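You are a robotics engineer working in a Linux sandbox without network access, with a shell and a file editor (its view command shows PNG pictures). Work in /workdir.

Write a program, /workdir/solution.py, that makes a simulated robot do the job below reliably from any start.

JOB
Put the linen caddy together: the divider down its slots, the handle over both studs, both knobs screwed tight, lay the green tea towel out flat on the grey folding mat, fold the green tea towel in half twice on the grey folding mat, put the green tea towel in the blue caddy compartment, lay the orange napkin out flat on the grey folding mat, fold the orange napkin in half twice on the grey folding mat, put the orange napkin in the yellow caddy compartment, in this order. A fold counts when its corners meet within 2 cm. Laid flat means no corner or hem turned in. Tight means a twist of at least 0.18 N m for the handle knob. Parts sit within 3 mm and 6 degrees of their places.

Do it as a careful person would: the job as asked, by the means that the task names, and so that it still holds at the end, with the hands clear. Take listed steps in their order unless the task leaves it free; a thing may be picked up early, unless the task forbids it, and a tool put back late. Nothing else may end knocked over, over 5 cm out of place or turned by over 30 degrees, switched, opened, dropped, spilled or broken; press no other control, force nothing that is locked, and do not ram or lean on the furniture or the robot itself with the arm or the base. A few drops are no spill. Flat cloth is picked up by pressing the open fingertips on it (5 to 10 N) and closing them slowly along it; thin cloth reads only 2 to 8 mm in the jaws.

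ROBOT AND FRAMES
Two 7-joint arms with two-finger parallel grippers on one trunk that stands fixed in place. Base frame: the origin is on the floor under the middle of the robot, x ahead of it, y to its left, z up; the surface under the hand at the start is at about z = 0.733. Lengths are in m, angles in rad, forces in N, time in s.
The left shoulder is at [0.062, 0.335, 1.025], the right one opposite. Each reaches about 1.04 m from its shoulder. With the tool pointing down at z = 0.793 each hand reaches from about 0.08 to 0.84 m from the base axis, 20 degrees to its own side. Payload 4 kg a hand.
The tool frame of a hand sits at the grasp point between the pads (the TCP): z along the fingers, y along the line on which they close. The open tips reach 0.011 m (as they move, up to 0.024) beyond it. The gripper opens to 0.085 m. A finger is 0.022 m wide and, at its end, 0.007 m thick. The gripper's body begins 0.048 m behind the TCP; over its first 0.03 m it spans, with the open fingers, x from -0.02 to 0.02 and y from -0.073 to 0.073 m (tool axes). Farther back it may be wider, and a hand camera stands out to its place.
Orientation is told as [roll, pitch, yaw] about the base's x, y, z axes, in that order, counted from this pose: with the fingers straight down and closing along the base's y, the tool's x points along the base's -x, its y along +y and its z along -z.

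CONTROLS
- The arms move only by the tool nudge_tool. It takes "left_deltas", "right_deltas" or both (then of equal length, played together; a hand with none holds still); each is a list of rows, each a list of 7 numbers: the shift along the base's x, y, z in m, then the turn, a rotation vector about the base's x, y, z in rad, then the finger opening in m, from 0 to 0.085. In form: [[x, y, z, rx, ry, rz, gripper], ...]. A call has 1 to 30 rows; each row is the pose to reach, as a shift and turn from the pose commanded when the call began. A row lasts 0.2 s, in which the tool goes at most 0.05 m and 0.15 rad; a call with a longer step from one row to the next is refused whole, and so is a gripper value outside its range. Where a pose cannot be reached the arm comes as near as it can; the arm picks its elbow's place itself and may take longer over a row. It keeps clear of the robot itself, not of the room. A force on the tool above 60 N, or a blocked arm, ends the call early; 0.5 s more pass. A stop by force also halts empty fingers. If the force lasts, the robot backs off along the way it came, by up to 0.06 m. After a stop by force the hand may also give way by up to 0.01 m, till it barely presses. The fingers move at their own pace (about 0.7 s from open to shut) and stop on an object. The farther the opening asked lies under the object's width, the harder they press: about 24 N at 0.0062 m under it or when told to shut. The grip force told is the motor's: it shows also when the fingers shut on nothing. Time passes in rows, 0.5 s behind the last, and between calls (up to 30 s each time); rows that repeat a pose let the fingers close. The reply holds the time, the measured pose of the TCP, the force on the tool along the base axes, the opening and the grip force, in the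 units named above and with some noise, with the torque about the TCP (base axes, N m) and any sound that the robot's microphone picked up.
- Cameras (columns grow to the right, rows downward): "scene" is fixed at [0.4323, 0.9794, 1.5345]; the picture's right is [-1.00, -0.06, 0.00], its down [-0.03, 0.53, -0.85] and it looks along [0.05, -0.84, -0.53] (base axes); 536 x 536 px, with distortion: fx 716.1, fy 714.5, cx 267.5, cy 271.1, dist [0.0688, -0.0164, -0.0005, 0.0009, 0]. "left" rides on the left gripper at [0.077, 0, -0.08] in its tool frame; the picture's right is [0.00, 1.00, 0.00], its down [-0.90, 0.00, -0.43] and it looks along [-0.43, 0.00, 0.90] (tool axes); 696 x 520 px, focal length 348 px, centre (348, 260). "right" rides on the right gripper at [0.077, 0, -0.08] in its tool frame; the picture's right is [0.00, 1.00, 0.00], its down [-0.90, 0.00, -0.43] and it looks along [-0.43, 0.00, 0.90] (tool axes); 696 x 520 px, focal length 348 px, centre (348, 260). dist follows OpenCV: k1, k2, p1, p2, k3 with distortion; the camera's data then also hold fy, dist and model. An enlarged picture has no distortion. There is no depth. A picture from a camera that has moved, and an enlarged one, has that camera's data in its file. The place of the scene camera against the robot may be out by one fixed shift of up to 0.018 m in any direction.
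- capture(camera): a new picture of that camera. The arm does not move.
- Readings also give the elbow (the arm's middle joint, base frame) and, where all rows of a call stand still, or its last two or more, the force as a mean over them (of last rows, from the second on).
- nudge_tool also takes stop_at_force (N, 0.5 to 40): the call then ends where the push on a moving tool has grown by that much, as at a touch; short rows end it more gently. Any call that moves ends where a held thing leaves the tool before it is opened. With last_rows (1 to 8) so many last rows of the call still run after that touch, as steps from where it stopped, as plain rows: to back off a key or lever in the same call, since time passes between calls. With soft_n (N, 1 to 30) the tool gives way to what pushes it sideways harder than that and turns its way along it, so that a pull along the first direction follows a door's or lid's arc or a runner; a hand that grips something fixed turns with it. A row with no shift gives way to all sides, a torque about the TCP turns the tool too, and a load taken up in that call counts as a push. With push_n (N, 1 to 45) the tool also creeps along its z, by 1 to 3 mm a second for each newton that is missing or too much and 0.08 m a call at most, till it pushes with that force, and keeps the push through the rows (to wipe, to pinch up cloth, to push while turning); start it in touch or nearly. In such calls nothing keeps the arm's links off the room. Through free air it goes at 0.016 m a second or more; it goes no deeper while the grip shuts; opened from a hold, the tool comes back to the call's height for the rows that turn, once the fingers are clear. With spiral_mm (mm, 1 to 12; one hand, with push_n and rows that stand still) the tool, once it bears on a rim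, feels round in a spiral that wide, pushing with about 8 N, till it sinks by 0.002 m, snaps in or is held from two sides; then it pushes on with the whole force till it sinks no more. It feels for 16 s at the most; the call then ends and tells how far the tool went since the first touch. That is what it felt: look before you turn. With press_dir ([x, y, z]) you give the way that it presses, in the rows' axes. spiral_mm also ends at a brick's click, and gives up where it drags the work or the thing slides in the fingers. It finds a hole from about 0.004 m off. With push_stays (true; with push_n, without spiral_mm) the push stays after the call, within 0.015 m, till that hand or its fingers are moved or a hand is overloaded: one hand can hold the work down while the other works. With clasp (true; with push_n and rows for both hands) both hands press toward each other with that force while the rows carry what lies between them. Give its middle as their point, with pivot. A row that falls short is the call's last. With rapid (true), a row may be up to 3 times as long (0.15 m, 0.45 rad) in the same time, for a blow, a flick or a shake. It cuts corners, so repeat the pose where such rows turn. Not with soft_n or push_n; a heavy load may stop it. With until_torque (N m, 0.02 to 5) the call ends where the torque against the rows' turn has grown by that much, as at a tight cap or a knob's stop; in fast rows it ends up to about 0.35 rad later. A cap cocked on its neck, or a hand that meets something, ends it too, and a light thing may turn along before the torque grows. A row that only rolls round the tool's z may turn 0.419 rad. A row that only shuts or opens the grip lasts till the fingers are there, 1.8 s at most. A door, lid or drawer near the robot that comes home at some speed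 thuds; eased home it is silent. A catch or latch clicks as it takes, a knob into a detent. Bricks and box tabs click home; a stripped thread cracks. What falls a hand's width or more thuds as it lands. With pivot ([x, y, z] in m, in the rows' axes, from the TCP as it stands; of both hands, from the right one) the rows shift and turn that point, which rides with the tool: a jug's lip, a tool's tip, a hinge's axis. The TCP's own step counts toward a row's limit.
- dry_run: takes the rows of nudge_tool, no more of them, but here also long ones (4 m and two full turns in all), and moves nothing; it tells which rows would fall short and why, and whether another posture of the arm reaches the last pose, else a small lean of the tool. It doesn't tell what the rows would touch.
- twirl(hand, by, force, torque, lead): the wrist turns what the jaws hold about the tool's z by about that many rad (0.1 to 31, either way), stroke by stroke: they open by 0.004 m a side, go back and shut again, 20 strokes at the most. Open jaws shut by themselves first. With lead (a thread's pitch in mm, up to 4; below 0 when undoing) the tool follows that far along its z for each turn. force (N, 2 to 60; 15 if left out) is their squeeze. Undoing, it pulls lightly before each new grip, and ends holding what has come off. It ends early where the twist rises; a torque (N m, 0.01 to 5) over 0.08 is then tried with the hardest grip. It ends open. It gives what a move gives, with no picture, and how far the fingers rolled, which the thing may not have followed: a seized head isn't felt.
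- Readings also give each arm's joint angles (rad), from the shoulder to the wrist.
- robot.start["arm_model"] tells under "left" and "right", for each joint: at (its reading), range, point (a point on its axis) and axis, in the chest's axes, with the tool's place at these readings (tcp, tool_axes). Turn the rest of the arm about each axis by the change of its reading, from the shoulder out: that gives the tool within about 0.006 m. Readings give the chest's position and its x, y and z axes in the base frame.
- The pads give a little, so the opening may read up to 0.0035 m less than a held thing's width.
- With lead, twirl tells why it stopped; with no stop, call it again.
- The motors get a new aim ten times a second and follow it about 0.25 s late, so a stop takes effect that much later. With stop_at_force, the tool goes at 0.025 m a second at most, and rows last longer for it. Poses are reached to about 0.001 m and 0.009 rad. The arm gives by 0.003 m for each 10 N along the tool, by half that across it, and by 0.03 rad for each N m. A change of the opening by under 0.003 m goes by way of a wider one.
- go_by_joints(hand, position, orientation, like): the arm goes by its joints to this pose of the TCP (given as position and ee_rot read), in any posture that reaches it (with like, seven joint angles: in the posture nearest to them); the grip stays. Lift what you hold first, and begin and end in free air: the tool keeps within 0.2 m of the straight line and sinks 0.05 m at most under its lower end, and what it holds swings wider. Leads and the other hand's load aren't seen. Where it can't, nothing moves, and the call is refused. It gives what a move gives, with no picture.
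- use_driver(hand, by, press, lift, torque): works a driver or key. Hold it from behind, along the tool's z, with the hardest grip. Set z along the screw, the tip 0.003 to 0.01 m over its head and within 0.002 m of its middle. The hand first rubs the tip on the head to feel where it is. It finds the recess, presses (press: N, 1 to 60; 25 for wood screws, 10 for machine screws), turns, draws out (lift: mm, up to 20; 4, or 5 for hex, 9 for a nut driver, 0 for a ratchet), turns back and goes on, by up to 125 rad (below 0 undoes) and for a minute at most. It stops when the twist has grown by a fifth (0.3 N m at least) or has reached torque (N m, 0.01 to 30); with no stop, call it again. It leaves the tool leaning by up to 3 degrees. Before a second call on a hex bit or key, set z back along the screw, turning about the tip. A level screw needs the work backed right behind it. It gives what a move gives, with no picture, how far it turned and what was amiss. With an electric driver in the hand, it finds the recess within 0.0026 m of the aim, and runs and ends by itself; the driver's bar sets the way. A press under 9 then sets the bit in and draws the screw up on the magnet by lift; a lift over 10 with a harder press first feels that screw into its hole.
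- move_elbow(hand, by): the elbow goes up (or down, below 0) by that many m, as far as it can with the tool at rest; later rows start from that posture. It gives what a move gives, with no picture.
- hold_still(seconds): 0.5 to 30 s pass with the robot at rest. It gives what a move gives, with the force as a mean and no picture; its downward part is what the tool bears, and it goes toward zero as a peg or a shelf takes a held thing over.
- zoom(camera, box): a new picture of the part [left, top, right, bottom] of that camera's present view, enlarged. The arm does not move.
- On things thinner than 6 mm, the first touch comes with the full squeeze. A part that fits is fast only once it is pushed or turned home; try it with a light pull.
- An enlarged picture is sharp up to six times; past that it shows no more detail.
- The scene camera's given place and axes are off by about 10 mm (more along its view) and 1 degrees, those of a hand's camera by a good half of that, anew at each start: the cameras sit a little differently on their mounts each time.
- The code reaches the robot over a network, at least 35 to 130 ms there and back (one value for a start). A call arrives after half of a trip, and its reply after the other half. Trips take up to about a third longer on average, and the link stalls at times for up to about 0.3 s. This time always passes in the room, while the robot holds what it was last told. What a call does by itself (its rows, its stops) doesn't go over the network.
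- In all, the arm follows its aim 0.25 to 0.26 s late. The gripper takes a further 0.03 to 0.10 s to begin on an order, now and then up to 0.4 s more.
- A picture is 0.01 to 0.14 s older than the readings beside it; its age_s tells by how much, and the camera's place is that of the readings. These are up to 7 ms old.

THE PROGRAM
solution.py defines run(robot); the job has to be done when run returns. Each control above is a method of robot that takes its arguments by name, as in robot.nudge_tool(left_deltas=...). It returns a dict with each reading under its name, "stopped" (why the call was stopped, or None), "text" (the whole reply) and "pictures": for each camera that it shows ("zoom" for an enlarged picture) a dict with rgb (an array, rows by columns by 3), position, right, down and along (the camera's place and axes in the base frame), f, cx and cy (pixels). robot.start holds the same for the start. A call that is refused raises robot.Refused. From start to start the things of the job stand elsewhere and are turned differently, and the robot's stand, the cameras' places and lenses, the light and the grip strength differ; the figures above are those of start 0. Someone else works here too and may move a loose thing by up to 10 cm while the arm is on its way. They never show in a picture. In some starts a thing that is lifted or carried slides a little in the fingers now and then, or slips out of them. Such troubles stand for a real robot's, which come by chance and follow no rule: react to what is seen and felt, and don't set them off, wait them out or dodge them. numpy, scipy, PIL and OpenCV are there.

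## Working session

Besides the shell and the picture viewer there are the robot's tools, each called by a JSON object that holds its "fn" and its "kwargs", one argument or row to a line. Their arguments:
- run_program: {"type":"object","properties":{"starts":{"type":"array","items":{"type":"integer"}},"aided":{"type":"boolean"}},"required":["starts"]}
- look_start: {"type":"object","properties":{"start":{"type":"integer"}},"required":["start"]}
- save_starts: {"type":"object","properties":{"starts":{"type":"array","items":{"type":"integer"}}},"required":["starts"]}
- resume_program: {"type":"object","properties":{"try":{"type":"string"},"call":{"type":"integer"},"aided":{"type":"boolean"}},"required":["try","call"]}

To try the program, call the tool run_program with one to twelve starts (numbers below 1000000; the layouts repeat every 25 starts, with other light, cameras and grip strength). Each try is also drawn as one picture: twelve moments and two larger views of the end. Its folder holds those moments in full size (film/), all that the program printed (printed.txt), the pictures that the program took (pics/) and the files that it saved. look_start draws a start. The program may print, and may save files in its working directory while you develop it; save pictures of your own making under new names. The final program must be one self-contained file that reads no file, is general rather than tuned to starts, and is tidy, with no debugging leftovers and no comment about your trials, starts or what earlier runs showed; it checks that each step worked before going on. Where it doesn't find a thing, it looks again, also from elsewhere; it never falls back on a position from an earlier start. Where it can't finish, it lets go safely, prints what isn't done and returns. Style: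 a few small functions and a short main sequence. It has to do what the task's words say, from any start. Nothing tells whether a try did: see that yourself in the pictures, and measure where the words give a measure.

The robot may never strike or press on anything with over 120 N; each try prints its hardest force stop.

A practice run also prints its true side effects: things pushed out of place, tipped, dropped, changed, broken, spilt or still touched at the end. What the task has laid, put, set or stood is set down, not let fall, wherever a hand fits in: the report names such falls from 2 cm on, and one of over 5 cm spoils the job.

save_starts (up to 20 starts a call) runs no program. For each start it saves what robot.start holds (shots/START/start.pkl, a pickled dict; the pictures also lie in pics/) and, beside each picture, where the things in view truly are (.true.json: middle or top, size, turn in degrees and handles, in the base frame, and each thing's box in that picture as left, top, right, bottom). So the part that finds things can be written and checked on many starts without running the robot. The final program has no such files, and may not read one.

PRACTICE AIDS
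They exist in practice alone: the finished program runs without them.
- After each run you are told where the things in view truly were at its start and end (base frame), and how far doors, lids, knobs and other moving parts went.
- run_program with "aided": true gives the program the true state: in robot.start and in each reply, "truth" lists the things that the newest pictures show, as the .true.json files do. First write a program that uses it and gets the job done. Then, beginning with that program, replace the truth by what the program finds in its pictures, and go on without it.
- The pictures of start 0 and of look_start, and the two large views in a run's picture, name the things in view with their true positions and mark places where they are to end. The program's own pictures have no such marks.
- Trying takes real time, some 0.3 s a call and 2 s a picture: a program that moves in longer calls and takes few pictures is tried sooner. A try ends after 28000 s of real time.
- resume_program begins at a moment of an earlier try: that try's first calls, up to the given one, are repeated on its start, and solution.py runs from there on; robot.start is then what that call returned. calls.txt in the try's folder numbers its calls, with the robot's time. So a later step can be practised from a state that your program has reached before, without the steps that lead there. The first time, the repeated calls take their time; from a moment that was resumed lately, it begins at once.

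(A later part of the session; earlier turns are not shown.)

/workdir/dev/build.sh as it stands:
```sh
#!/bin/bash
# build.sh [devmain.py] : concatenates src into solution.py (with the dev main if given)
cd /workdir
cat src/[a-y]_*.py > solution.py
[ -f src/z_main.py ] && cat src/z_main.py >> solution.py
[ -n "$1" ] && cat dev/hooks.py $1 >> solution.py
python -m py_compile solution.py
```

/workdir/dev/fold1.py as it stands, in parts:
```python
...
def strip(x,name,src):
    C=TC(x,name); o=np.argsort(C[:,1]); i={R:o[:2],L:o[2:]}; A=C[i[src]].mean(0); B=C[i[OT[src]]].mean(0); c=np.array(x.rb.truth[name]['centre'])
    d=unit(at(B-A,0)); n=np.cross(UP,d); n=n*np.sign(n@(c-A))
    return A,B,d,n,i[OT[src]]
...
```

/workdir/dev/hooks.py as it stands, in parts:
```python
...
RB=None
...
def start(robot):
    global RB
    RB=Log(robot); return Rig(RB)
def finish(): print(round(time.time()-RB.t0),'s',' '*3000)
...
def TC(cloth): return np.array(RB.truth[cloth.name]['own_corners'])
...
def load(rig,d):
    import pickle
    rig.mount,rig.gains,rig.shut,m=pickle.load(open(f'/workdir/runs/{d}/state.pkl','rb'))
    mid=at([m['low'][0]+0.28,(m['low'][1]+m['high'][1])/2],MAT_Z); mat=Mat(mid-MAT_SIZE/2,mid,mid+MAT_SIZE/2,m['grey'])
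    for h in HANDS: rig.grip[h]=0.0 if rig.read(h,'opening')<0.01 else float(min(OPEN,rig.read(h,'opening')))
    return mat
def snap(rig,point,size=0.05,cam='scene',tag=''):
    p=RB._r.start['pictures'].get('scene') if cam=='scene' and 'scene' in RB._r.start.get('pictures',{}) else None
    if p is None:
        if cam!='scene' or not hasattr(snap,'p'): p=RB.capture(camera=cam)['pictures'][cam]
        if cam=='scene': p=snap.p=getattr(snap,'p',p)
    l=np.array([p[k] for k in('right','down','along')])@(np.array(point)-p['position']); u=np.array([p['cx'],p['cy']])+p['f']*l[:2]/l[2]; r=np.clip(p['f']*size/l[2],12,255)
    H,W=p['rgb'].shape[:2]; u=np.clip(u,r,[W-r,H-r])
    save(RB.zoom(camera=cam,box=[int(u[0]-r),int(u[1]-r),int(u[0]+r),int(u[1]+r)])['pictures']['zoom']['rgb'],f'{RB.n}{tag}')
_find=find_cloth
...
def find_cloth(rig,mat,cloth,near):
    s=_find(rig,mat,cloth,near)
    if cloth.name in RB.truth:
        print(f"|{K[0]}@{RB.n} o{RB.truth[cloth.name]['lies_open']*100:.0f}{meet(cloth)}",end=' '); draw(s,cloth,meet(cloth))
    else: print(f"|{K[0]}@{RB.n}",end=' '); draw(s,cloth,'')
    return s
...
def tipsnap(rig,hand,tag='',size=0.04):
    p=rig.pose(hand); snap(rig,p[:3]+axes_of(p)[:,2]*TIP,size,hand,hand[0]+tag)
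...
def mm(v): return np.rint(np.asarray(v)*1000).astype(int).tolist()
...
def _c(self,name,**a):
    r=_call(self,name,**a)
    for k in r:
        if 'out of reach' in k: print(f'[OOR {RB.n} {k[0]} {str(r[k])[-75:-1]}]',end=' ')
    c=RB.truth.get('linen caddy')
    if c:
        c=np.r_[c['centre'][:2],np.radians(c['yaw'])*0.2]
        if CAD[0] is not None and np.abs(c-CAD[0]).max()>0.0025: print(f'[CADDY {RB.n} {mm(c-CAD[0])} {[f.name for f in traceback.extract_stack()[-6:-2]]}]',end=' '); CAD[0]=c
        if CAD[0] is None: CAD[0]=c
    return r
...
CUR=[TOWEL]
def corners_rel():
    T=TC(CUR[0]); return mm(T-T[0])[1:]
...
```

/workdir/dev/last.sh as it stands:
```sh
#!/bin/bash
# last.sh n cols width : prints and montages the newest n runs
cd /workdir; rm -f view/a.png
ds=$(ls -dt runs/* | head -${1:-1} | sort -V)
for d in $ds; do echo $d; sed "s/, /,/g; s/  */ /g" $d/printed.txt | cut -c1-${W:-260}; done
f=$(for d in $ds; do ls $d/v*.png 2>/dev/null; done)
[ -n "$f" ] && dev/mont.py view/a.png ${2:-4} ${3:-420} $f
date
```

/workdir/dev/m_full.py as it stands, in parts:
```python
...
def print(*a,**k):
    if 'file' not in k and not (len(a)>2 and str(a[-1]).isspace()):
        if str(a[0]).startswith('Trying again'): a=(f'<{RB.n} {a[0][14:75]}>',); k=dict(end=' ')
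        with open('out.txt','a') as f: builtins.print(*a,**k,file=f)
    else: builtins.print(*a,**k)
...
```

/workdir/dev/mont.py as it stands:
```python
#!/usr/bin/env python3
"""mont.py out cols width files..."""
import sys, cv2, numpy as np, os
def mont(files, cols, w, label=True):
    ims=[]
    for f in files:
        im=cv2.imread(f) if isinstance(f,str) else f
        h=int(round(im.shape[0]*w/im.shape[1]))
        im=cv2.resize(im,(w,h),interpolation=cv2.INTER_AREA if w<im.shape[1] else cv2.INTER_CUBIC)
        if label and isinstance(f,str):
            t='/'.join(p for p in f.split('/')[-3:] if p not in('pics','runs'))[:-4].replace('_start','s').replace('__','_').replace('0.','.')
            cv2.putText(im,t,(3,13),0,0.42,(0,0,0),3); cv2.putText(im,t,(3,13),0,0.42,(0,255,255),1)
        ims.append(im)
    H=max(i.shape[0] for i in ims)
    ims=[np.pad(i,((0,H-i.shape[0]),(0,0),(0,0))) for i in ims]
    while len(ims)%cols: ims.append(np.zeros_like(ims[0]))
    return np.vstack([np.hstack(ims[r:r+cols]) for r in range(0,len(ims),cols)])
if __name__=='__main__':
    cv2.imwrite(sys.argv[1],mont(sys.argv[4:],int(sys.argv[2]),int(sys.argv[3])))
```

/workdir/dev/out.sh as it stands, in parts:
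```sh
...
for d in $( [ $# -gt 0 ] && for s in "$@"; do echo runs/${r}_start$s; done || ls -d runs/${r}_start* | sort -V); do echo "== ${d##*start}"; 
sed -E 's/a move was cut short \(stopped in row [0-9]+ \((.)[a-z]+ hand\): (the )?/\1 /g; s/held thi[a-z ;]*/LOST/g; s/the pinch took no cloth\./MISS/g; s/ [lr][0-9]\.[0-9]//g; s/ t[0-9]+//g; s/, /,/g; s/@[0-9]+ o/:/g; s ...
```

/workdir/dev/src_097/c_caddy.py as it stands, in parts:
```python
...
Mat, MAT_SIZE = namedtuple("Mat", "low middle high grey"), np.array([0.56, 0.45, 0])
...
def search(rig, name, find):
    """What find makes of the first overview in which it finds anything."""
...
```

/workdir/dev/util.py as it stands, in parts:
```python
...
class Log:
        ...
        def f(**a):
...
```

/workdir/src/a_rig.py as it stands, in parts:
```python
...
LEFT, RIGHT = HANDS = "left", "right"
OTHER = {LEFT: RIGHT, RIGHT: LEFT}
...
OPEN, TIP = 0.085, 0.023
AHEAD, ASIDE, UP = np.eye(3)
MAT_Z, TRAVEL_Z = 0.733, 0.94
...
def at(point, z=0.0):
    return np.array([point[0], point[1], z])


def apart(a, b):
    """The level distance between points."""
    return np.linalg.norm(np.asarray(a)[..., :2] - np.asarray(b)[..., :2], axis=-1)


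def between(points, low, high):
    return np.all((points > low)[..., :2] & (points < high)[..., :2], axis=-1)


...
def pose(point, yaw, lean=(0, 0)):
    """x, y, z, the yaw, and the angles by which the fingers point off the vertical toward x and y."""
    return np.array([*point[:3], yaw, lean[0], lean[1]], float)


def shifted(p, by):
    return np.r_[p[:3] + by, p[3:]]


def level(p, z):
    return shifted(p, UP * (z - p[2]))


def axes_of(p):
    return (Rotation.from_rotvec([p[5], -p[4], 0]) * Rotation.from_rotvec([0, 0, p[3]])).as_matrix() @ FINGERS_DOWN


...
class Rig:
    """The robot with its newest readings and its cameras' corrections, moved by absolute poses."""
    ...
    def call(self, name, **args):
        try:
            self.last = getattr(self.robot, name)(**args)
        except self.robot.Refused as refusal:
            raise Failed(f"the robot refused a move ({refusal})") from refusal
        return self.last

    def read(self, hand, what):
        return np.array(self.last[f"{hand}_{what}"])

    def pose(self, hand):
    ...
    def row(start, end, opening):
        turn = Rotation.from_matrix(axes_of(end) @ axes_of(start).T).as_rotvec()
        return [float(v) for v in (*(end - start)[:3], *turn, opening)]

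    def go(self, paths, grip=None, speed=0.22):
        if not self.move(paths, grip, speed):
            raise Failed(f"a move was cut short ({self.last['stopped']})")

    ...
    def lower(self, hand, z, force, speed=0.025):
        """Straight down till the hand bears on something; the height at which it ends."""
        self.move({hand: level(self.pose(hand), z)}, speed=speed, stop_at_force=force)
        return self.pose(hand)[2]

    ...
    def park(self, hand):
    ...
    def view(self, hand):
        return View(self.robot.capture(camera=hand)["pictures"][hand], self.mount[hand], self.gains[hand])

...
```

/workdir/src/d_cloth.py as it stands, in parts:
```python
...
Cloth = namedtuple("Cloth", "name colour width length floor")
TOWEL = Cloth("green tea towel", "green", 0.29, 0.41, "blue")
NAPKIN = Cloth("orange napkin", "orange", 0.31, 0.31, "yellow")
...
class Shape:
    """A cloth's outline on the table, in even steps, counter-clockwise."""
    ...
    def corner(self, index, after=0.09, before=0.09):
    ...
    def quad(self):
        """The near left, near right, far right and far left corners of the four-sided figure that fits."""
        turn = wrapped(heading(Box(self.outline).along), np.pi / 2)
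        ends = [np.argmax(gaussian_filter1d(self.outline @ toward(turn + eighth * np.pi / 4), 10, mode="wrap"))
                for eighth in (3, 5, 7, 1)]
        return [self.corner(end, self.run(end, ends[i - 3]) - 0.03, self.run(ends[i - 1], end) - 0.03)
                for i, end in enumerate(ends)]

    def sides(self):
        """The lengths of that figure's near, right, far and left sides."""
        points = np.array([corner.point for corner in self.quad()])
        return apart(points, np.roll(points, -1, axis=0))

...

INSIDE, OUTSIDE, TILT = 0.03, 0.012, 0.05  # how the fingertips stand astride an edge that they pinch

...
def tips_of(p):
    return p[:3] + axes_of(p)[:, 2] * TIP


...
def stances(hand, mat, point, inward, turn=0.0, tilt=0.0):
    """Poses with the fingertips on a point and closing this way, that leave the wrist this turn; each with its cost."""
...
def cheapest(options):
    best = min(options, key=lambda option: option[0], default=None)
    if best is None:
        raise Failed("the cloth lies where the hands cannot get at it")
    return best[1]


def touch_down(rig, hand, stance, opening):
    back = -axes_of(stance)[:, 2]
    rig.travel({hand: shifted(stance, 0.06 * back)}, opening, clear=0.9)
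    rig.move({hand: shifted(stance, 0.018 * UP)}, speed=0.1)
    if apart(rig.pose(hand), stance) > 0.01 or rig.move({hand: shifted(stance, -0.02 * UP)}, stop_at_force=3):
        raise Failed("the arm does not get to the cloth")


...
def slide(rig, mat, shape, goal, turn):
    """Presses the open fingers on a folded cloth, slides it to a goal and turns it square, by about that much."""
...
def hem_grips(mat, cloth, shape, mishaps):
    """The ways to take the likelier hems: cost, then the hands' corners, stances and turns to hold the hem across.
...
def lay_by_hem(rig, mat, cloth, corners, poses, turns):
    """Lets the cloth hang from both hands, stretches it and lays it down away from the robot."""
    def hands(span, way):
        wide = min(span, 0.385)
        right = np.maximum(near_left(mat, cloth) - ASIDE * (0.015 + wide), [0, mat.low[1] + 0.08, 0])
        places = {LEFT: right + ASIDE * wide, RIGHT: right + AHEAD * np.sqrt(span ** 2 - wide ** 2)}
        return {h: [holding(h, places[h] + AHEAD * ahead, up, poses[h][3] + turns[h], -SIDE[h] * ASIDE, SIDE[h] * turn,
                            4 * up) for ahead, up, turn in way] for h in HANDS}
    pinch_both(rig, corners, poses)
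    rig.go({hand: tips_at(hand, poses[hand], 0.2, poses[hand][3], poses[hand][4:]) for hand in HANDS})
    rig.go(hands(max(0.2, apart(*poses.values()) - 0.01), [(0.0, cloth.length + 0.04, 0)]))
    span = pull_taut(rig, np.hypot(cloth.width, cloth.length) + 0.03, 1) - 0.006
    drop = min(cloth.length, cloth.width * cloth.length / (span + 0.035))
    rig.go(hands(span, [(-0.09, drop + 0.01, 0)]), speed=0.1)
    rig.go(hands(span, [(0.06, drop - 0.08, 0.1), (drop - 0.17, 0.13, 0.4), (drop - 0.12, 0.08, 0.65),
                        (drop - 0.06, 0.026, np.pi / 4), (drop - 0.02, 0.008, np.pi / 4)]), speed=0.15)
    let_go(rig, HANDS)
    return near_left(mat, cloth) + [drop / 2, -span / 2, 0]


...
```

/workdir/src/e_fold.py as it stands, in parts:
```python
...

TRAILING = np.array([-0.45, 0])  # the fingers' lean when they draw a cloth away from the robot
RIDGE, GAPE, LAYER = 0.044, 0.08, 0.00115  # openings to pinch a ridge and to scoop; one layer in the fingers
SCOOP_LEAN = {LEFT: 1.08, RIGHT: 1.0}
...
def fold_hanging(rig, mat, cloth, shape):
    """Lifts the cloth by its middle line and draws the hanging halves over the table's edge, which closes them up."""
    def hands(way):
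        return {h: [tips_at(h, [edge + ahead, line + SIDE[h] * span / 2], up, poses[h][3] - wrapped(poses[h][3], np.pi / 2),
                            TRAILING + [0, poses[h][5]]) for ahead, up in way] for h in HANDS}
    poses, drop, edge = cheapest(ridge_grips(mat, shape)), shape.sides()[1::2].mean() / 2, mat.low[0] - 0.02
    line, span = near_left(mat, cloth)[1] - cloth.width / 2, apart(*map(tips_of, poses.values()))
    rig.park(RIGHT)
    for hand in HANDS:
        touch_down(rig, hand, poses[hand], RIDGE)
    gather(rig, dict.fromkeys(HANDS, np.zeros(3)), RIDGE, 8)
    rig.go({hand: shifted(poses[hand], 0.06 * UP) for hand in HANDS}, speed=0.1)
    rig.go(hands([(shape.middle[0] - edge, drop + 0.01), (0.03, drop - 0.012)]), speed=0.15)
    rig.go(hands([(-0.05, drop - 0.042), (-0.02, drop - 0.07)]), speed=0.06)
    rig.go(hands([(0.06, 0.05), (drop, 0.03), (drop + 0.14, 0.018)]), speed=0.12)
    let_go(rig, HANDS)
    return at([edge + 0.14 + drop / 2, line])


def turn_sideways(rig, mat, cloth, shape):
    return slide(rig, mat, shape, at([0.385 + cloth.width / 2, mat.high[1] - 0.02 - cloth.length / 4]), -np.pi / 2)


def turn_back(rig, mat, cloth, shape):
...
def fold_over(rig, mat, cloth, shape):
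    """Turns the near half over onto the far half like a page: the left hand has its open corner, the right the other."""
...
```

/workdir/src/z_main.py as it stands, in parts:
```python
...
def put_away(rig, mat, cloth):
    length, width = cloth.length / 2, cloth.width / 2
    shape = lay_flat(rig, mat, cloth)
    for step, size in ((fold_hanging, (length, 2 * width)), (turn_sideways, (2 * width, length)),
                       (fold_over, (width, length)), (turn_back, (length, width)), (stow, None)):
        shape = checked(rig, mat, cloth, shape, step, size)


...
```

View /workdir/view/a.png

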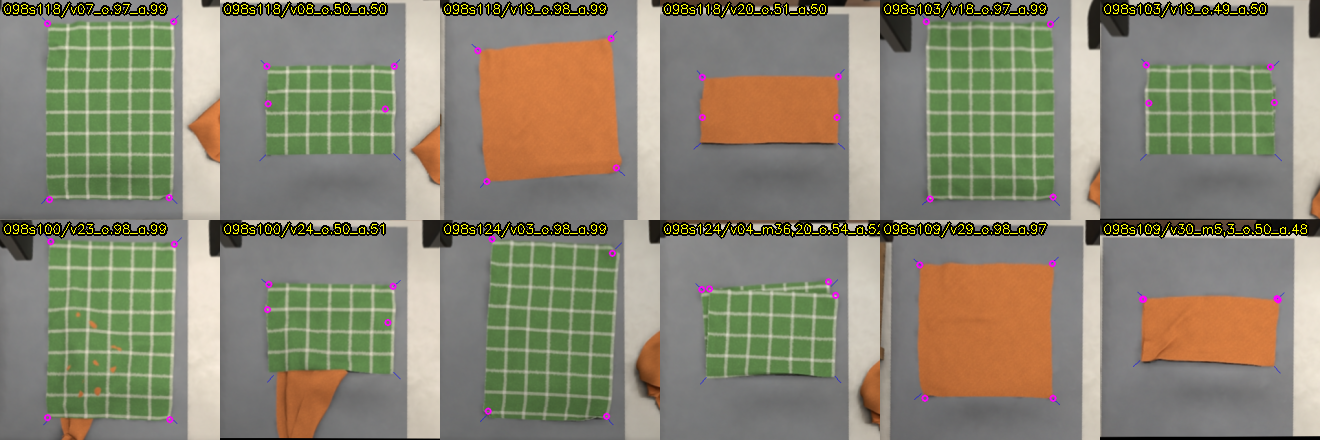

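```bash
cd /workdir && cat > dev/ed.py <<'E'
import re
A,B,C,D,F,Z=[f'/workdir/src/{x}.py' for x in ('a_rig','b_see','c_caddy','d_cloth','e_fold','z_main')]
H='/workdir/dev/hooks.py'; M='/workdir/dev/m_full.py'
def sub(path, old, new, n=1):
    s=open(path).read(); assert s.count(old)>=1,(path,old); open(path,'w').write(s.replace(old,new) if n==0 else s.replace(old,new,n))
def redef(path,name,text):
    s=open(path).read(); m=re.search(rf'^def {name}\(.*?(?=^\S|\Z)'.replace('.*?','[^\n]*\n.*?'),s,re.S|re.M); assert m,name
    open(path,'w').write((s[:m.start()]+(text.strip('\n')+'\n\n\n' if text else '')+s[m.end():]).rstrip('\n')+'\n')
E
python - <<'E'
import sys; sys.path.insert(0,'dev')
from ed import *
sub(F,"TRAILING + [0, poses[h][5]]) for ahead, up in way]","[-lean, poses[h][5]]) for ahead, up, lean in way]")
sub(F,"TRAILING = np.array([-0.45, 0])  # the fingers' lean when they draw a cloth away from the robot\n","")
sub(F,'''    rig.go(hands([(shape.middle[0] - edge, drop + 0.01), (0.03, drop - 0.012)]), speed=0.15)
    rig.go(hands([(-0.05, drop - 0.042), (-0.02, drop - 0.07)]), speed=0.06)
    rig.go(hands([(0.06, 0.05), (drop, 0.03), (drop + 0.14, 0.018)]), speed=0.12)
''','''    out = max(0.15 - edge, -0.09)
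    rig.go(hands([(shape.middle[0] - edge, drop + 0.01, 0.45), (out, drop - 0.01, 0.65)]), speed=0.15)
    rig.go(hands([(out, drop - 0.05, 0.65), (-0.02, drop - 0.07, 0.55)]), speed=0.06)
    rig.go(hands([(0.06, 0.05, 0.45), (drop, 0.03, 0.45), (drop + 0.14, 0.018, 0.45)]), speed=0.12)
''')
redef(F,'turn_sideways','''def turn_sideways(rig, mat, cloth, shape):
    near_l = at([max(0.385, mat.low[0] + 0.055), -0.08])
    return slide(rig, mat, shape, near_l + [cloth.width / 2, -cloth.length / 4, 0], -np.pi / 2)
''')
sub(H,"print(f'[OOR {RB.n} {k[0]} {str(r[k])[-75:-1]}]',end=' ')","(lambda m: m and float(m[-1])>0.018 and print(f'[OOR {RB.n}{k[0]} {\"arm\" if \"meet\" in str(r[k]) else \"\"}{m[-1][3:]}]',end=' '))(__import__('re').findall(r'short by ([\\d.]+) m',str(r[k])))")
sub(H,"np.abs(c-CAD[0]).max()>0.0025","np.abs(c-CAD[0]).max()>0.006")
sub(H,"[f.name for f in traceback.extract_stack()[-6:-2]]","[f.name for f in traceback.extract_stack() if f.name not in ('go','move','lower','settle','_c','travel')][-1]")
E
cat > dev/m_h.py <<'E'
def spread(rig,mat,corner,o0=0.018,force=4):
    short=(corner.tip-corner.point)@corner.inward; mid=corner.point+corner.inward*(2*short+0.003)
    hand,stance=cheapest((cost+0.2*(h==LEFT),(h,p)) for h in HANDS for cost,p in stances(h,mat,mid-0.02*corner.inward,corner.inward))
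    rig.park(OTHER[hand]); touch_down(rig,hand,shifted(stance,0.02*corner.inward),o0); tipsnap(rig,hand,'a',0.07)
    for a,b in ((o0,0.05),(0.05,0.085)):
        rig.call('nudge_tool',push_n=force,**{f'{hand}_deltas':[np.r_[-corner.inward*(o-a)/2-UP*0.012*((o/OPEN)**3-(a/OPEN)**3),0,0,0,o].tolist() for o in np.r_[a,np.linspace(a,b,7)]]}); rig.grip[hand]=b
        tipsnap(rig,hand,'b',0.07)
    rig.go({hand:shifted(rig.pose(hand),0.04*UP)}); tipsnap(rig,hand,'c',0.1)
def tips(shape,cloth):
    T=TC(cloth); return ' '.join(f"{(t-c.point)@c.inward*1000:.0f}/{(t[2]-.734)*1000:.0f}/{(c.tip-c.point)@c.inward*1000:.0f}" for c in shape.quad() for t in [T[np.argmin(apart(T,c.point))]])
_go=Rig.go
def go2(self,paths,*a,**k):
    if len(paths)==2 and len(paths[LEFT])==16:
        self.view(RIGHT); T=TC(CUR[0]); print('arc0',mm(T-tips_of(self.pose(LEFT))))
        for i in range(0,16,4):
            _go(self,{h:p[i:i+4] for h,p in paths.items()},*a,**k); snap(self,T.mean(0)+[0,-0.1,0.04],0.2); print('arc',mm((TC(CUR[0])-T)[T[:,0].argmax()]),mm((TC(CUR[0])-tips_of(self.pose(LEFT)))[T[:,0].argmin()]))
    else: _go(self,paths,*a,**k)
Rig.go=go2
def run(robot):
    rig=start(robot); print(time.strftime('%X'))
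    try:
        mat=load(rig,'098_start111' if 780<robot.start['t']<900 else '042_start11'); rig.view(RIGHT)
        cloth=CUR[0]=TOWEL if RB.truth[TOWEL.name]['centre'][1]>mat.low[1] and RB.truth[TOWEL.name]['lies_open']>0.45 else NAPKIN
        shape=_find(rig,mat,cloth,np.array(RB.truth[cloth.name]['centre']))
        if cloth is TOWEL and shape.area>0.1:
            for k in range(2):
                print(tips(shape,cloth)); spread(rig,mat,max(shape.quad(),key=lambda c:apart(c.tip,c.point))); shape=find_cloth(rig,mat,cloth,shape.middle)
            print(tips(shape,cloth)); return finish()
        if shape.area>0.08:
            for step in (fold_hanging,turn_sideways): shape=find_cloth(rig,mat,cloth,step(rig,mat,cloth,shape))
        shape=find_cloth(rig,mat,cloth,fold_over(rig,mat,cloth,shape)); print(corners_rel())
    except Exception: print(traceback.format_exc(chain=False)[-500:])
    finish()
E
dev/build.sh dev/m_h.py; grep -o "|[47]@[0-9]*" runs/098_start111/out.txt; awk '$1==245||$1==244||$1==246' runs/098_start111/log.txt | cut -c1-50;  awk '$1==329' runs/042_start11/log.txt | cut -c1-50
```

```text
|4@243
|7@273
244 t=830.5 (1.3s) nudge_tool {'right_deltas': 9} 
245 t=831.6 (0.6s) nudge_tool {'right_deltas': 3} 
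246 t=833.1 (1.6s) nudge_tool {'right_deltas': 1,'
329 t=735.8 (0.6s) capture {'camera': 'right'}
```

{"fn": "resume_program", "kwargs": {
  "try": "098_start111",
  "call": 243,
  "aided": true
}}

```text
start 111: the program ran to its end; ended at 870 s after 37 calls; force stops 0; side effects: none; picture: runs/099_start111/film.png
truly, at the start (base frame, m): caddy divider middle [0.327, -0.205, 0.761], turned 87.0 degrees; caddy handle middle [0.584, -0.222, 0.741], turned 6.0 degrees; handle knob middle [0.362, -0.456, 0.744], turned 138.0 degrees; handle knob middle [0.505, -0.376, 0.744], turned 36.0 degrees; green tea towel middle [0.294, 0.027, 0.747], its own corners [[0.287, 0.116, 0.731], [0.251, 0.057, 0.733], [0.389, -0.057, 0.734], [0.313, 0.005, 0.781]], 26% lying open; grey folding mat top [0.5, -0.285, 0.733], turned -90.0 degrees; blue caddy compartment top [0.378, -0.645, 0.736], turned -90.0 degrees; orange napkin middle [0.58, 0.085, 0.746], its own corners [[0.623, 0.095, 0.732], [0.668, 0.046, 0.734], [0.582, -0.029, 0.731], [0.518, 0.2, 0.732]], 31% lying open; yellow caddy compartment top [0.621, -0.645, 0.736], turned -90.0 degrees; linen caddy middle [0.49, -0.645, 0.805], turned -90.0 degrees; fountain tower middle [0.44, 0.278, 0.797], turned -90.0 degrees; fountain auger middle [0.535, 0.297, 0.819], turned -90.0 degrees
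truly, at the end (base frame, m): caddy divider middle [0.515, -0.66, 0.764], turned 92.0 degrees; caddy handle middle [0.515, -0.659, 0.858], turned 92.0 degrees; handle knob middle [0.511, -0.542, 0.877], turned 177.0 degrees; handle knob middle [0.52, -0.776, 0.877], turned 91.0 degrees; green tea towel middle [0.455, -0.335, 0.734], its own corners [[0.282, -0.155, 0.734], [0.553, -0.127, 0.747], [0.626, -0.513, 0.743], [0.391, -0.498, 0.736]], 96% lying open; grey folding mat top [0.5, -0.285, 0.733], turned -90.0 degrees; blue caddy compartment top [0.384, -0.664, 0.736], turned -88.0 degrees; orange napkin middle [0.58, 0.085, 0.746], its own corners [[0.623, 0.095, 0.732], [0.668, 0.046, 0.734], [0.582, -0.029, 0.731], [0.518, 0.2, 0.732]], 31% lying open; yellow caddy compartment top [0.627, -0.655, 0.736], turned -88.0 degrees; fountain base middle [0.44, 0.533, 0.772], turned -90.0 degrees; fountain tower middle [0.44, 0.278, 0.797], turned -90.0 degrees; fountain crown middle [0.3, 0.398, 0.742], turned -90.0 degrees; tier spacer middle [0.29, 0.492, 0.738], turned -90.0 degrees; medium tier middle [0.425, 0.383, 0.743], turned -90.0 degrees; fountain auger middle [0.535, 0.297, 0.819], turned -90.0 degrees; tier spacer middle [0.29, 0.572, 0.738], turned -90.0 degrees
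```

{"fn": "resume_program", "kwargs": {
  "try": "042_start11",
  "call": 329,
  "aided": true
}}

```text
start 11: the program ran to its end; ended at 852 s after 43 calls; force stops 0; side effects: orange napkin is still touched; picture: runs/100_start11/film.png
truly, at the start (base frame, m): caddy divider middle [0.327, -0.205, 0.761], turned 87.0 degrees; caddy handle middle [0.584, -0.222, 0.741], turned 6.0 degrees; handle knob middle [0.362, -0.456, 0.744], turned 138.0 degrees; handle knob middle [0.505, -0.376, 0.744], turned 36.0 degrees; green tea towel middle [0.294, 0.027, 0.747], its own corners [[0.287, 0.116, 0.731], [0.251, 0.057, 0.733], [0.389, -0.057, 0.734], [0.313, 0.005, 0.781]], 26% lying open; grey folding mat top [0.5, -0.285, 0.733], turned -90.0 degrees; blue caddy compartment top [0.378, -0.645, 0.736], turned -90.0 degrees; orange napkin middle [0.58, 0.085, 0.746], its own corners [[0.623, 0.095, 0.732], [0.668, 0.046, 0.734], [0.582, -0.029, 0.731], [0.518, 0.2, 0.732]], 31% lying open; yellow caddy compartment top [0.621, -0.645, 0.736], turned -90.0 degrees; linen caddy middle [0.49, -0.645, 0.805], turned -90.0 degrees; fountain tower middle [0.44, 0.278, 0.797], turned -90.0 degrees; fountain auger middle [0.535, 0.297, 0.819], turned -90.0 degrees; small tier middle [0.325, 0.293, 0.743], turned -90.0 degrees
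truly, at the end (base frame, m): caddy divider middle [0.51, -0.646, 0.764], turned 90.0 degrees; caddy handle middle [0.51, -0.645, 0.858], turned 90.0 degrees; handle knob middle [0.51, -0.762, 0.883], turned 138.0 degrees; handle knob middle [0.51, -0.528, 0.883], turned 36.0 degrees; green tea towel middle [0.363, -0.644, 0.747], its own corners [[0.303, -0.749, 0.737], [0.275, -0.54, 0.75], [0.256, -0.543, 0.771], [0.269, -0.743, 0.751]], 32% lying open; grey folding mat top [0.5, -0.285, 0.733], turned -90.0 degrees; blue caddy compartment top [0.378, -0.644, 0.736], turned -90.0 degrees; orange napkin middle [0.536, -0.157, 0.737], its own corners [[0.685, -0.077, 0.737], [0.683, -0.073, 0.737], [0.373, -0.116, 0.753], [0.38, -0.097, 0.734]], 49% lying open; yellow caddy compartment top [0.621, -0.645, 0.736], turned -90.0 degrees; fountain tower middle [0.44, 0.278, 0.797], turned -90.0 degrees; small tier middle [0.325, 0.293, 0.743], turned -90.0 degrees; linen caddy middle [0.49, -0.644, 0.805], turned -90.0 degrees; peg stand middle [0.535, 0.297, 0.741], turned -90.0 degrees; fountain auger middle [0.535, 0.297, 0.819], turned -90.0 degrees
```

```bash
cd /workdir && dev/last.sh 2 6 230
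```

```text
runs/099_start111
22:48:59
-1/0/7 68/2/34 -2/10/2 19/11/11
|4@19 o97 -1/0/6 63/0/24 1/9/5 22/14/13
[CADDY 29 [-4,-12,14] spread] |9@37 o96 -2/0/5 60/2/24 -3/9/5 24/13/14
45 s 
runs/100_start11
23:03:06
l4.7 r2.1 |0@21 o50_m4,8 |1@28 o51_m4,8 r1.5 Traceback (most recent call last):
 File "solution.py",line 1330,in run
 shape=find_cloth(rig,mat,cloth,fold_over(rig,mat,cloth,shape)); print(corners_rel())
 ~~~~~~~~~^^^^^^^^^^^^^^^^^^^^^
 File "solution.py",line 1060,in fold_over
 clamp(rig,LEFT,start,aim,2)
 ~~~~~^^^^^^^^^^^^^^^^^^^^^^^^^^
 File "solution.py",line 1043,in clamp
 raise Failed("not all layers are in the fingers")
<run_path>.Failed: not all layers are in the fingers

126 s 
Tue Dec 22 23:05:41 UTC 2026
```

View /workdir/view/a.png

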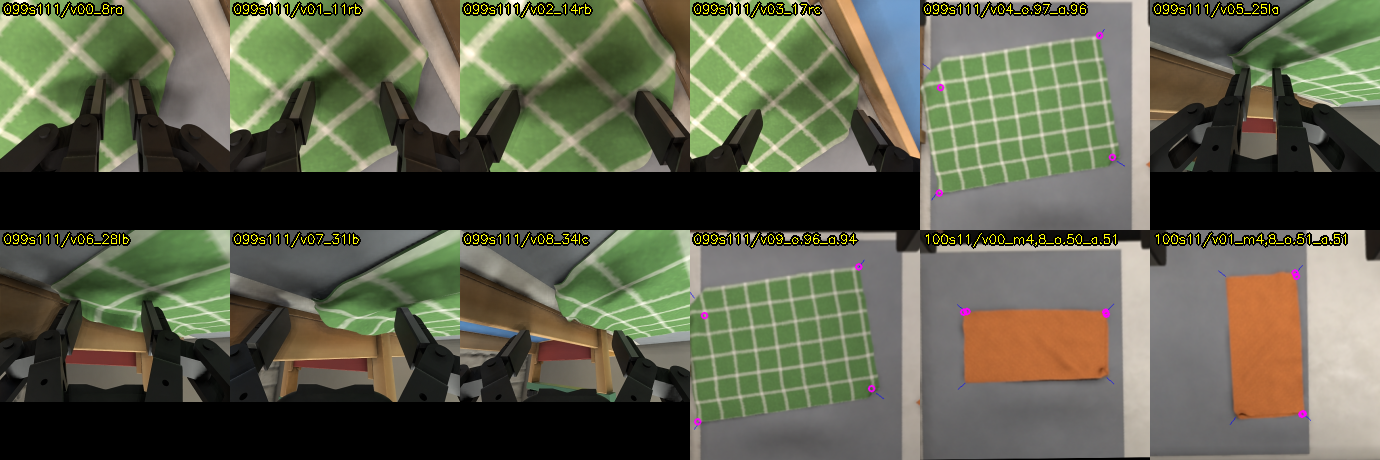

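```bash
cd /workdir && cat > dev/t_mk.py <<'E'
import sys,glob,pickle,re,numpy as np,collections
exec(''.join(open(f).read() for f in sorted(glob.glob('/workdir/src/[a-y]_*.py'))))
tr=collections.defaultdict(lambda:np.zeros((4,4),int)); why=collections.Counter(); cls=lambda v:int(np.digitize(v,[12,22,38])); first=np.zeros((2,4),int); byc=collections.defaultdict(list)
for d in [d for r in sys.argv[1:] for d in sorted(glob.glob(f'/workdir/runs/{r}_start*'))]:
    txt=open(d+'/out.txt').read(); mat=Mat(**pickle.load(open(d+'/state.pkl','rb'))[3]); prev=None; pact=''
    for f in sorted(glob.glob(d+'/s[0-9]*.pkl'),key=lambda f:int(f.split('/s')[-1][:-4])):
        k=int(f.split('/s')[-1][:-4]); r=pickle.load(open(f,'rb')); t=r['truth']; cloth=Cloth(*r['cloth']); s=Shape(r['outline'])
        m=re.search(rf'\|{k}@\d+ o\d+\S* ([^|]*)',txt); act=m.group(1) if m else ''
        if not t or s.area<0.93*cloth.width*cloth.length: prev=None; pact=act; continue
        T=np.array(t['own_corners']); q=s.quad(); P=np.array([c.point for c in q]); pos=[int(np.argmin(apart(P,x))) for x in T]
        sh=np.array([(x-q[p].point)@q[p].inward*1000 for x,p in zip(T,pos)]); hand=(pos[1]-pos[0])%4
        if prev:
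            psh,ph,ppos,pseen=prev
            for j in range(4):
                if re.search(r' t\d',pact) and '<' not in pact:
                    key=('flip' if ph!=hand else 'same',('held' if pos[j]>1 else 'free')); tr[key][cls(psh[j]),cls(sh[j])]+=1
                    if key==('flip','held') and psh[j]<12: byc[cloth.colour,'abcd'[j]].append(sh[j]); byc['pos',pos[j]].append(sh[j])
                elif not re.search(r'[lr]-?\d',pact) and pseen[j]>0.013: tr['stroke','far' if pos[j]>1 else 'near'][cls(psh[j]),cls(sh[j])]+=1
        elif re.search(r' t\d',pact):
            for j in range(4): first[int(pos[j]>1),cls(sh[j])]+=1
        seen=[(q[p].tip-q[p].point)@q[p].inward for p in pos]
        if '098' in d and 'FLAT' not in act: why[('curl' if max(seen)>.013 else '','turned' if np.abs(s.sides()-[cloth.width,cloth.length]*2).max()>.05 else '' ,'' if between(P,mat.low-.005,mat.high+.005).all() else 'off')]+=1
        prev=(sh,hand,pos,seen); pact=act
for k,v in sorted(tr.items()): print(k,v.tolist())
print('first near/far',first.tolist()); print(dict(why))
for k,v in sorted(byc.items()): print(k,len(v),np.percentile(v,[25,50,75,90]).round())
E
python dev/t_mk.py 079 098
```

```text
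('flip', 'free') [[86, 5, 2, 1], [10, 4, 5, 2], [1, 1, 5, 3], [1, 0, 0, 4]]
('flip', 'held') [[75, 18, 5, 0], [2, 2, 3, 0], [0, 1, 7, 4], [0, 0, 0, 13]]
('same', 'free') [[27, 2, 0, 0], [0, 3, 0, 0], [0, 0, 0, 0], [0, 0, 0, 4]]
('same', 'held') [[24, 3, 1, 0], [3, 2, 3, 0], [0, 0, 0, 0], [0, 0, 0, 0]]
('stroke', 'far') [[13, 1, 0, 0], [19, 19, 0, 0], [14, 10, 40, 1], [4, 6, 7, 27]]
('stroke', 'near') [[18, 0, 0, 0], [9, 12, 1, 0], [1, 6, 35, 3], [0, 0, 3, 58]]
first near/far [[102, 9, 6, 5], [76, 25, 13, 8]]
{('curl', 'turned', ''): 3, ('', 'turned', ''): 1, ('curl', '', ''): 117, ('', '', ''): 1, ('curl', '', 'off'): 23, ('', '', 'off'): 1, ('curl', 'turned', 'off'): 14, ('', 'turned', 'off'): 10}
('green', 'a') 26 [ 0.  1.  6. 12.]
('green', 'b') 18 [ 1. 14. 19. 29.]
('green', 'c') 25 [-2.  1.  4.  5.]
('green', 'd') 14 [ 8. 12. 18. 21.]
('orange', 'a') 7 [4. 7. 7. 7.]
('orange', 'b') 3 [15. 17. 19. 20.]
('orange', 'c') 5 [2. 5. 5. 5.]
('pos', 2) 48 [ 1.  5. 15. 21.]
('pos', 3) 50 [-0.  2.  7. 14.]
```

```bash
cd /workdir && python - <<'E'
import sys; sys.path.insert(0,'dev')
from ed import *
redef(D,'smooth','''def on_one_tip(point, yaw, lean, opening, side=1):
    """The pose that has the tip of the finger on this side at the point."""
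    p = pose(point, yaw, lean)
    return shifted(p, -axes_of(p) @ [0, side * opening / 2, TIP - 0.012 * (opening / OPEN) ** 3])


def smooth(rig, mat, corner):
    """One finger pins the cloth while the other turns a folded tip outward; then both stroke and press it flat."""
    short, inward = apart(corner.tip, corner.point), corner.inward
    pin = corner.point + inward * (2 * short + 0.028)
    hand, stance = cheapest((cost + 0.2 * (h == LEFT), (h, p)) for h in HANDS
                            for cost, p in stances(h, mat, corner.point + 0.008 * inward, inward))
    rig.park(OTHER[hand])
    side = np.sign(axes_of(stance)[:, 1] @ inward)
    touch_down(rig, hand, on_one_tip(at(pin, MAT_Z), stance[3], stance[4:], 0.008, side), 0.008)
    down, openings = rig.pose(hand), np.r_[0.008, np.linspace(0.008, min(2 * short + 0.028, OPEN), 16)]
    poses = [on_one_tip(pin, stance[3], stance[4:] - inward[:2] * np.clip(0.7 * (o - 0.026), 0.02 * o, 0.8 * short) / o, o, side)
             for o in openings]
    PEEK(rig, hand)  # DEV
    rig.call("nudge_tool", push_n=4, **{f"{hand}_deltas": [rig.row(poses[0], p, o) for p, o in zip(poses, openings)]})
    PEEK(rig, hand)  # DEV
    rig.go({hand: shifted(rig.pose(hand), 0.015 * UP)}, openings[-1])
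    rig.go({hand: [shifted(down, 0.03 * UP), shifted(down, 0.005 * UP)]}, 0, speed=0.06)
    PEEK(rig, hand)  # DEV
    rig.go({hand: level(stance, down[2] + 0.005)}, speed=0.04)
    rig.lower(hand, MAT_Z, 3)
    rig.go({hand: shifted(rig.pose(hand), 0.05 * UP)})
''')
sub(D,'''(drop - 0.06, 0.026, np.pi / 4), (drop - 0.02, 0.008, np.pi / 4)]''','''(drop - 0.06, 0.032, np.pi / 4), (drop - 0.035, 0.026, np.pi / 4)]''')
sub(D,"INSIDE, OUTSIDE, TILT =","def PEEK(*a): pass  # DEV\nINSIDE, OUTSIDE, TILT =")
open(H,'a').write('''def tips(shape,cloth):
    T=TC(cloth); return ' '.join(f"{'abcd'[j]}{(T[j]-c.point)@c.inward*1000:.0f}/{(T[j][2]-.734)*1000:.0f}/{(c.tip-c.point)@c.inward*1000:.0f}" for c in shape.quad() for j in [np.argmin(apart(T,c.point))])
''')
E
cat > dev/m_i.py <<'E'
def PEEK(rig,hand): tipsnap(rig,hand,'',0.07)
def run(robot):
    rig=start(robot)
    try:
        mat=load(rig,'098_start111'); rig.view(RIGHT); cloth=TOWEL; near=np.array(RB.truth[cloth.name]['centre']); n=2
        for k in range(4):
            shape=find_cloth(rig,mat,cloth,near); print(tips(shape,cloth)); near=shape.middle
            if k==3: break
            far=[c for c in shape.quad()[2:] if apart(c.tip,c.point)>0.013]
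            if far and n<2:
                n+=1
                for c in far: smooth(rig,mat,c)
            else:
                d=TC(cloth)[3]; n=0
                near=lay_by_hem(rig,mat,cloth,*cheapest(w for w in hem_grips(mat,cloth,shape,0) if min(apart(c.tip,d) for c in w[1][0].values())<0.08 and shape.run(w[1][0][LEFT].index,w[1][0][RIGHT].index)<0.6))
    except Exception: print(traceback.format_exc(chain=False)[-500:])
    finish()
E
dev/build.sh dev/m_i.py
```

```text
(no output)
```

{"fn": "resume_program", "kwargs": {
  "try": "098_start111",
  "call": 243,
  "aided": true
}}

```text
start 111: the program ran to its end; ended at 896 s after 38 calls; force stops 0; side effects: none; picture: runs/101_start111/film.png
truly, at the start (base frame, m): caddy divider middle [0.327, -0.205, 0.761], turned 87.0 degrees; caddy handle middle [0.584, -0.222, 0.741], turned 6.0 degrees; handle knob middle [0.362, -0.456, 0.744], turned 138.0 degrees; handle knob middle [0.505, -0.376, 0.744], turned 36.0 degrees; green tea towel middle [0.294, 0.027, 0.747], its own corners [[0.287, 0.116, 0.731], [0.251, 0.057, 0.733], [0.389, -0.057, 0.734], [0.313, 0.005, 0.781]], 26% lying open; grey folding mat top [0.5, -0.285, 0.733], turned -90.0 degrees; blue caddy compartment top [0.378, -0.645, 0.736], turned -90.0 degrees; orange napkin middle [0.58, 0.085, 0.746], its own corners [[0.623, 0.095, 0.732], [0.668, 0.046, 0.734], [0.582, -0.029, 0.731], [0.518, 0.2, 0.732]], 31% lying open; yellow caddy compartment top [0.621, -0.645, 0.736], turned -90.0 degrees; linen caddy middle [0.49, -0.645, 0.805], turned -90.0 degrees; fountain tower middle [0.44, 0.278, 0.797], turned -90.0 degrees; fountain auger middle [0.535, 0.297, 0.819], turned -90.0 degrees
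truly, at the end (base frame, m): caddy divider middle [0.519, -0.649, 0.764], turned 88.0 degrees; caddy handle middle [0.519, -0.648, 0.858], turned 89.0 degrees; handle knob middle [0.523, -0.531, 0.877], turned 174.0 degrees; handle knob middle [0.516, -0.765, 0.877], turned 87.0 degrees; green tea towel middle [0.476, -0.258, 0.735], its own corners [[0.612, -0.05, 0.737], [0.339, -0.072, 0.734], [0.394, -0.449, 0.735], [0.622, -0.458, 0.753]], 98% lying open; grey folding mat top [0.5, -0.285, 0.733], turned -90.0 degrees; blue caddy compartment top [0.388, -0.644, 0.736], turned -92.0 degrees; orange napkin middle [0.58, 0.085, 0.746], its own corners [[0.623, 0.095, 0.732], [0.668, 0.046, 0.734], [0.582, -0.029, 0.731], [0.518, 0.2, 0.732]], 31% lying open; yellow caddy compartment top [0.631, -0.651, 0.736], turned -92.0 degrees; fountain base middle [0.44, 0.533, 0.772], turned -90.0 degrees; fountain tower middle [0.44, 0.278, 0.797], turned -90.0 degrees; fountain crown middle [0.3, 0.398, 0.742], turned -90.0 degrees; tier spacer middle [0.29, 0.492, 0.738], turned -90.0 degrees; medium tier middle [0.425, 0.383, 0.743], turned -90.0 degrees; fountain auger middle [0.535, 0.297, 0.819], turned -90.0 degrees; tier spacer middle [0.29, 0.572, 0.738], turned -90.0 degrees
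```

```bash
cd /workdir && dev/last.sh 1 5 260
```

```text
runs/101_start111
|0@3 o97 a-1/0/6 d67/2/34 c-2/10/2 b19/11/11
r1.8 l1.6 t37 |1@21 o96 b26/0/18 c42/1/17 d75/7/38 a2/1/9
|5@38 o98 b26/0/18 c42/1/18 d4/19/5 a1/3/8
pe,0) if min(apart(c.tip,d) for c in w[1][0].values())<0.08 and shape.run(w[1][0][LEFT].index,w[1][0][RIGHT].index)<0.6))
 ~~~~~~~~^^^^^^^^^^^^^^^^^^^^^^^^^^^^^^^^^^^^^^^^^^^^^^^^^^^^^^^^^^^^^^^^^^^^^^^^^^^^^^^^^^^^^^^^^^^^^^^^^^^^^^^^^^^^^^^^^^^^^^^^^^^^^^^^^^^^^^^^^^^^^^^^^^^^^^^^^^^
 File "solution.py",line 745,in cheapest
 raise Failed("the cloth lies where the hands cannot get at it")
<run_path>.Failed: the cloth lies where the hands cannot get at it

79 s 
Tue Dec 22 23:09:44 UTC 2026
```

View /workdir/view/a.png

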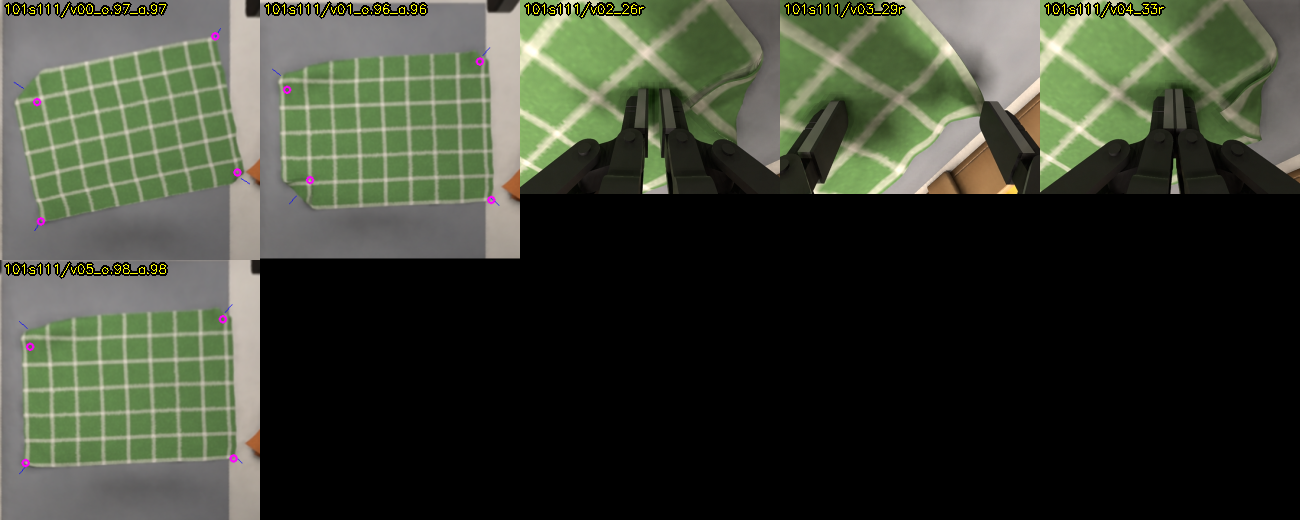

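```bash
cd /workdir && f(){ awk -v a=$2 -v b=$3 '$1>=a && $1<=b' runs/098_start$1/log.txt | sed -E "s/ M\[[^]]*\]//g; s/t=.*nudge_tool [^}]*\}//; s/ o[-0-9.]* g[0-9.]* q7=[-0-9.]*//g; s/([0-9]\.[0-9]{2})[0-9]*/\1/g; s/0\././g; s/stopped in //; s/; the commanded.*//; s/\{.*//" | cut -c1-200; }; for x in "103 317 318" "111 236 237" "115 232 233" "115 378 379" "120 733 734" "109 254 255" "115 344 345" "107 229 230" "118 634 635" "100 240 243"; do echo "-- $x"; f $x; done; grep -h "passed its limit" runs/098_start100/log.txt runs/098_start118/log.txt | cut -c1-130
```

```text
-- 103 317 318
317  | L p[.27,.01,1.08] r[-.00,.78,1.56] F[.6,-1.4,-.1] | R p[.27,-.35,1.08] r[.0,-.78,1.56] F[.0,1.0,1.0] 
318  | L p[.67,-.00,.76] r[-.00,.00,2.35] F[-.3,-1.5,2.1] | R p[.67,-.33,.76] r[.00,.00,.78] F[.8,1.1,2.7] 
-- 111 236 237
236  | L p[.22,-.03,1.04] r[.00,.78,1.57] F[1.1,.1,-.7] | R p[.27,-.45,1.03] r[.00,-.78,1.56] F[-.4,.0,.3]
237  | L p[.57,-.05,.76] r[-.00,-.00,2.35] F[.0,-1.0,.2] | R p[.63,-.43,.76] r[.0,-.00,.79] F[-.5,.9,2.9]
-- 115 232 233
232  | L p[.22,-.03,1.07] r[-.00,.78,1.56] F[-.1,-.2,.1] | R p[.22,-.40,1.07] r[-.00,-.78,1.57] F[-.1,.6,-.6]
233  | L p[.61,-.04,.76] r[.0,.00,2.36] F[-.7,-1.9,3.6] | R p[.61,-.38,.76] r[.00,.00,.77] F[-1.0,.9,5.4]
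-- 115 378 379
378  | L p[.22,-.03,1.07] r[-.00,.78,1.56] F[.1,-1.2,.4] | R p[.22,-.40,1.08] r[-.00,-.78,1.56] F[.4,.7,.6] 
379  | L p[.61,-.05,.76] r[-.00,.0,2.35] F[-.1,.0,-1.1] | R p[.62,-.38,.76] r[.00,-.00,.78] F[.1,1.4,1.3] 
-- 120 733 734
733  | L p[.22,.02,1.03] r[.0,.79,1.57] F[.0,-.5,.0] | R p[.32,-.39,1.03] r[-.00,-.78,1.57] F[-.1,.1,.3]
734  | L p[.56,.00,.76] r[.00,-.00,2.35] F[.4,-2.1,.5] | R p[.66,-.37,.76] r[.00,-.00,.78] F[-.9,1.8,1.8]
-- 109 254 255
254  | R p[.53,-.48,.80] r[-.05,.44,2.78] F[-.2,.8,.2]
255  | R p[.55,-.48,.76] r[-.05,.44,2.77] F[-1.3,1.1,-.3]
-- 115 344 345
344  | L p[.22,.01,.98] r[.02,.75,1.58] F[.9,-1.6,-.5] | R p[.55,-.40,.98] r[.0,.78,-1.57] F[-.4,1.7,-.3]
345  | L p[.45,.00,.80] r[.00,.12,2.3] F[-.9,1.2,-2.4] | R p[.75,-.39,.82] r[.05,.24,-2.23] F[-2.4,-3.4,-1.0] STOP:row 17 (right hand): the force on the tool passed its limit at 68 N (the readings are
-- 107 229 230
229  | L p[.22,.07,.97] r[.08,.66,1.59] F[.5,-.7,.7] | R p[.55,-.33,.97] r[.0,-.78,1.56] F[.0,1.5,-.5]
230  | L p[.46,.06,.78] r[.00,.02,2.34] F[1.6,.8,-.4] | R p[.74,-.33,.81] r[-.09,.03,.83] F[-8.9,8.4,3.4] STOP:row 18 (right hand): the arm was blocked (hand on something outside)
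-- 118 634 635
634  | L p[.39,-.08,.75] r[.05,-.00,-2.09] F[-.4,.0,4.2]
635  | R p[.68,-.01,.90] r[-.00,.02,2.48] F[-.7,.5,3.7] STOP:row 17 (left hand): the arm was blocked (arm near the other arm)
-- 100 240 243
240  | L p[.39,-.00,.76] r[-1.09,.0,.38] F[3.8,-8.5,2.7] | R p[.41,-.19,.77] r[-.00,-.40,1.65] F[.3,.3,-.4] 
241  | L p[.37,.03,.77] r[-1.08,.00,.38] F[.2,-.5,.6] | R p[.41,-.21,.83] r[-.00,-.40,1.65] F[.0,.0,-.5] 
242  | L p[.37,.03,.80] r[-1.04,.02,.37] F[.2,.3,.8] 
243 t=854.2 (3.4s) go_by_joints 
554 t=1661.7 (6.3s) go_by_joints {'hand': 'left','position': [0.36,0.46,1.12],'like': [-0.409,0.6,0.0,1.7,0.0,0.5,2.351],'orientat
792 t=2213.2 (1.3s) go_by_joints {'hand': 'left','position': [0.36,0.46,1.12],'like': [-0.409,0.6,0.0,1.7,0.0,0.5,2.351],'orientat
```

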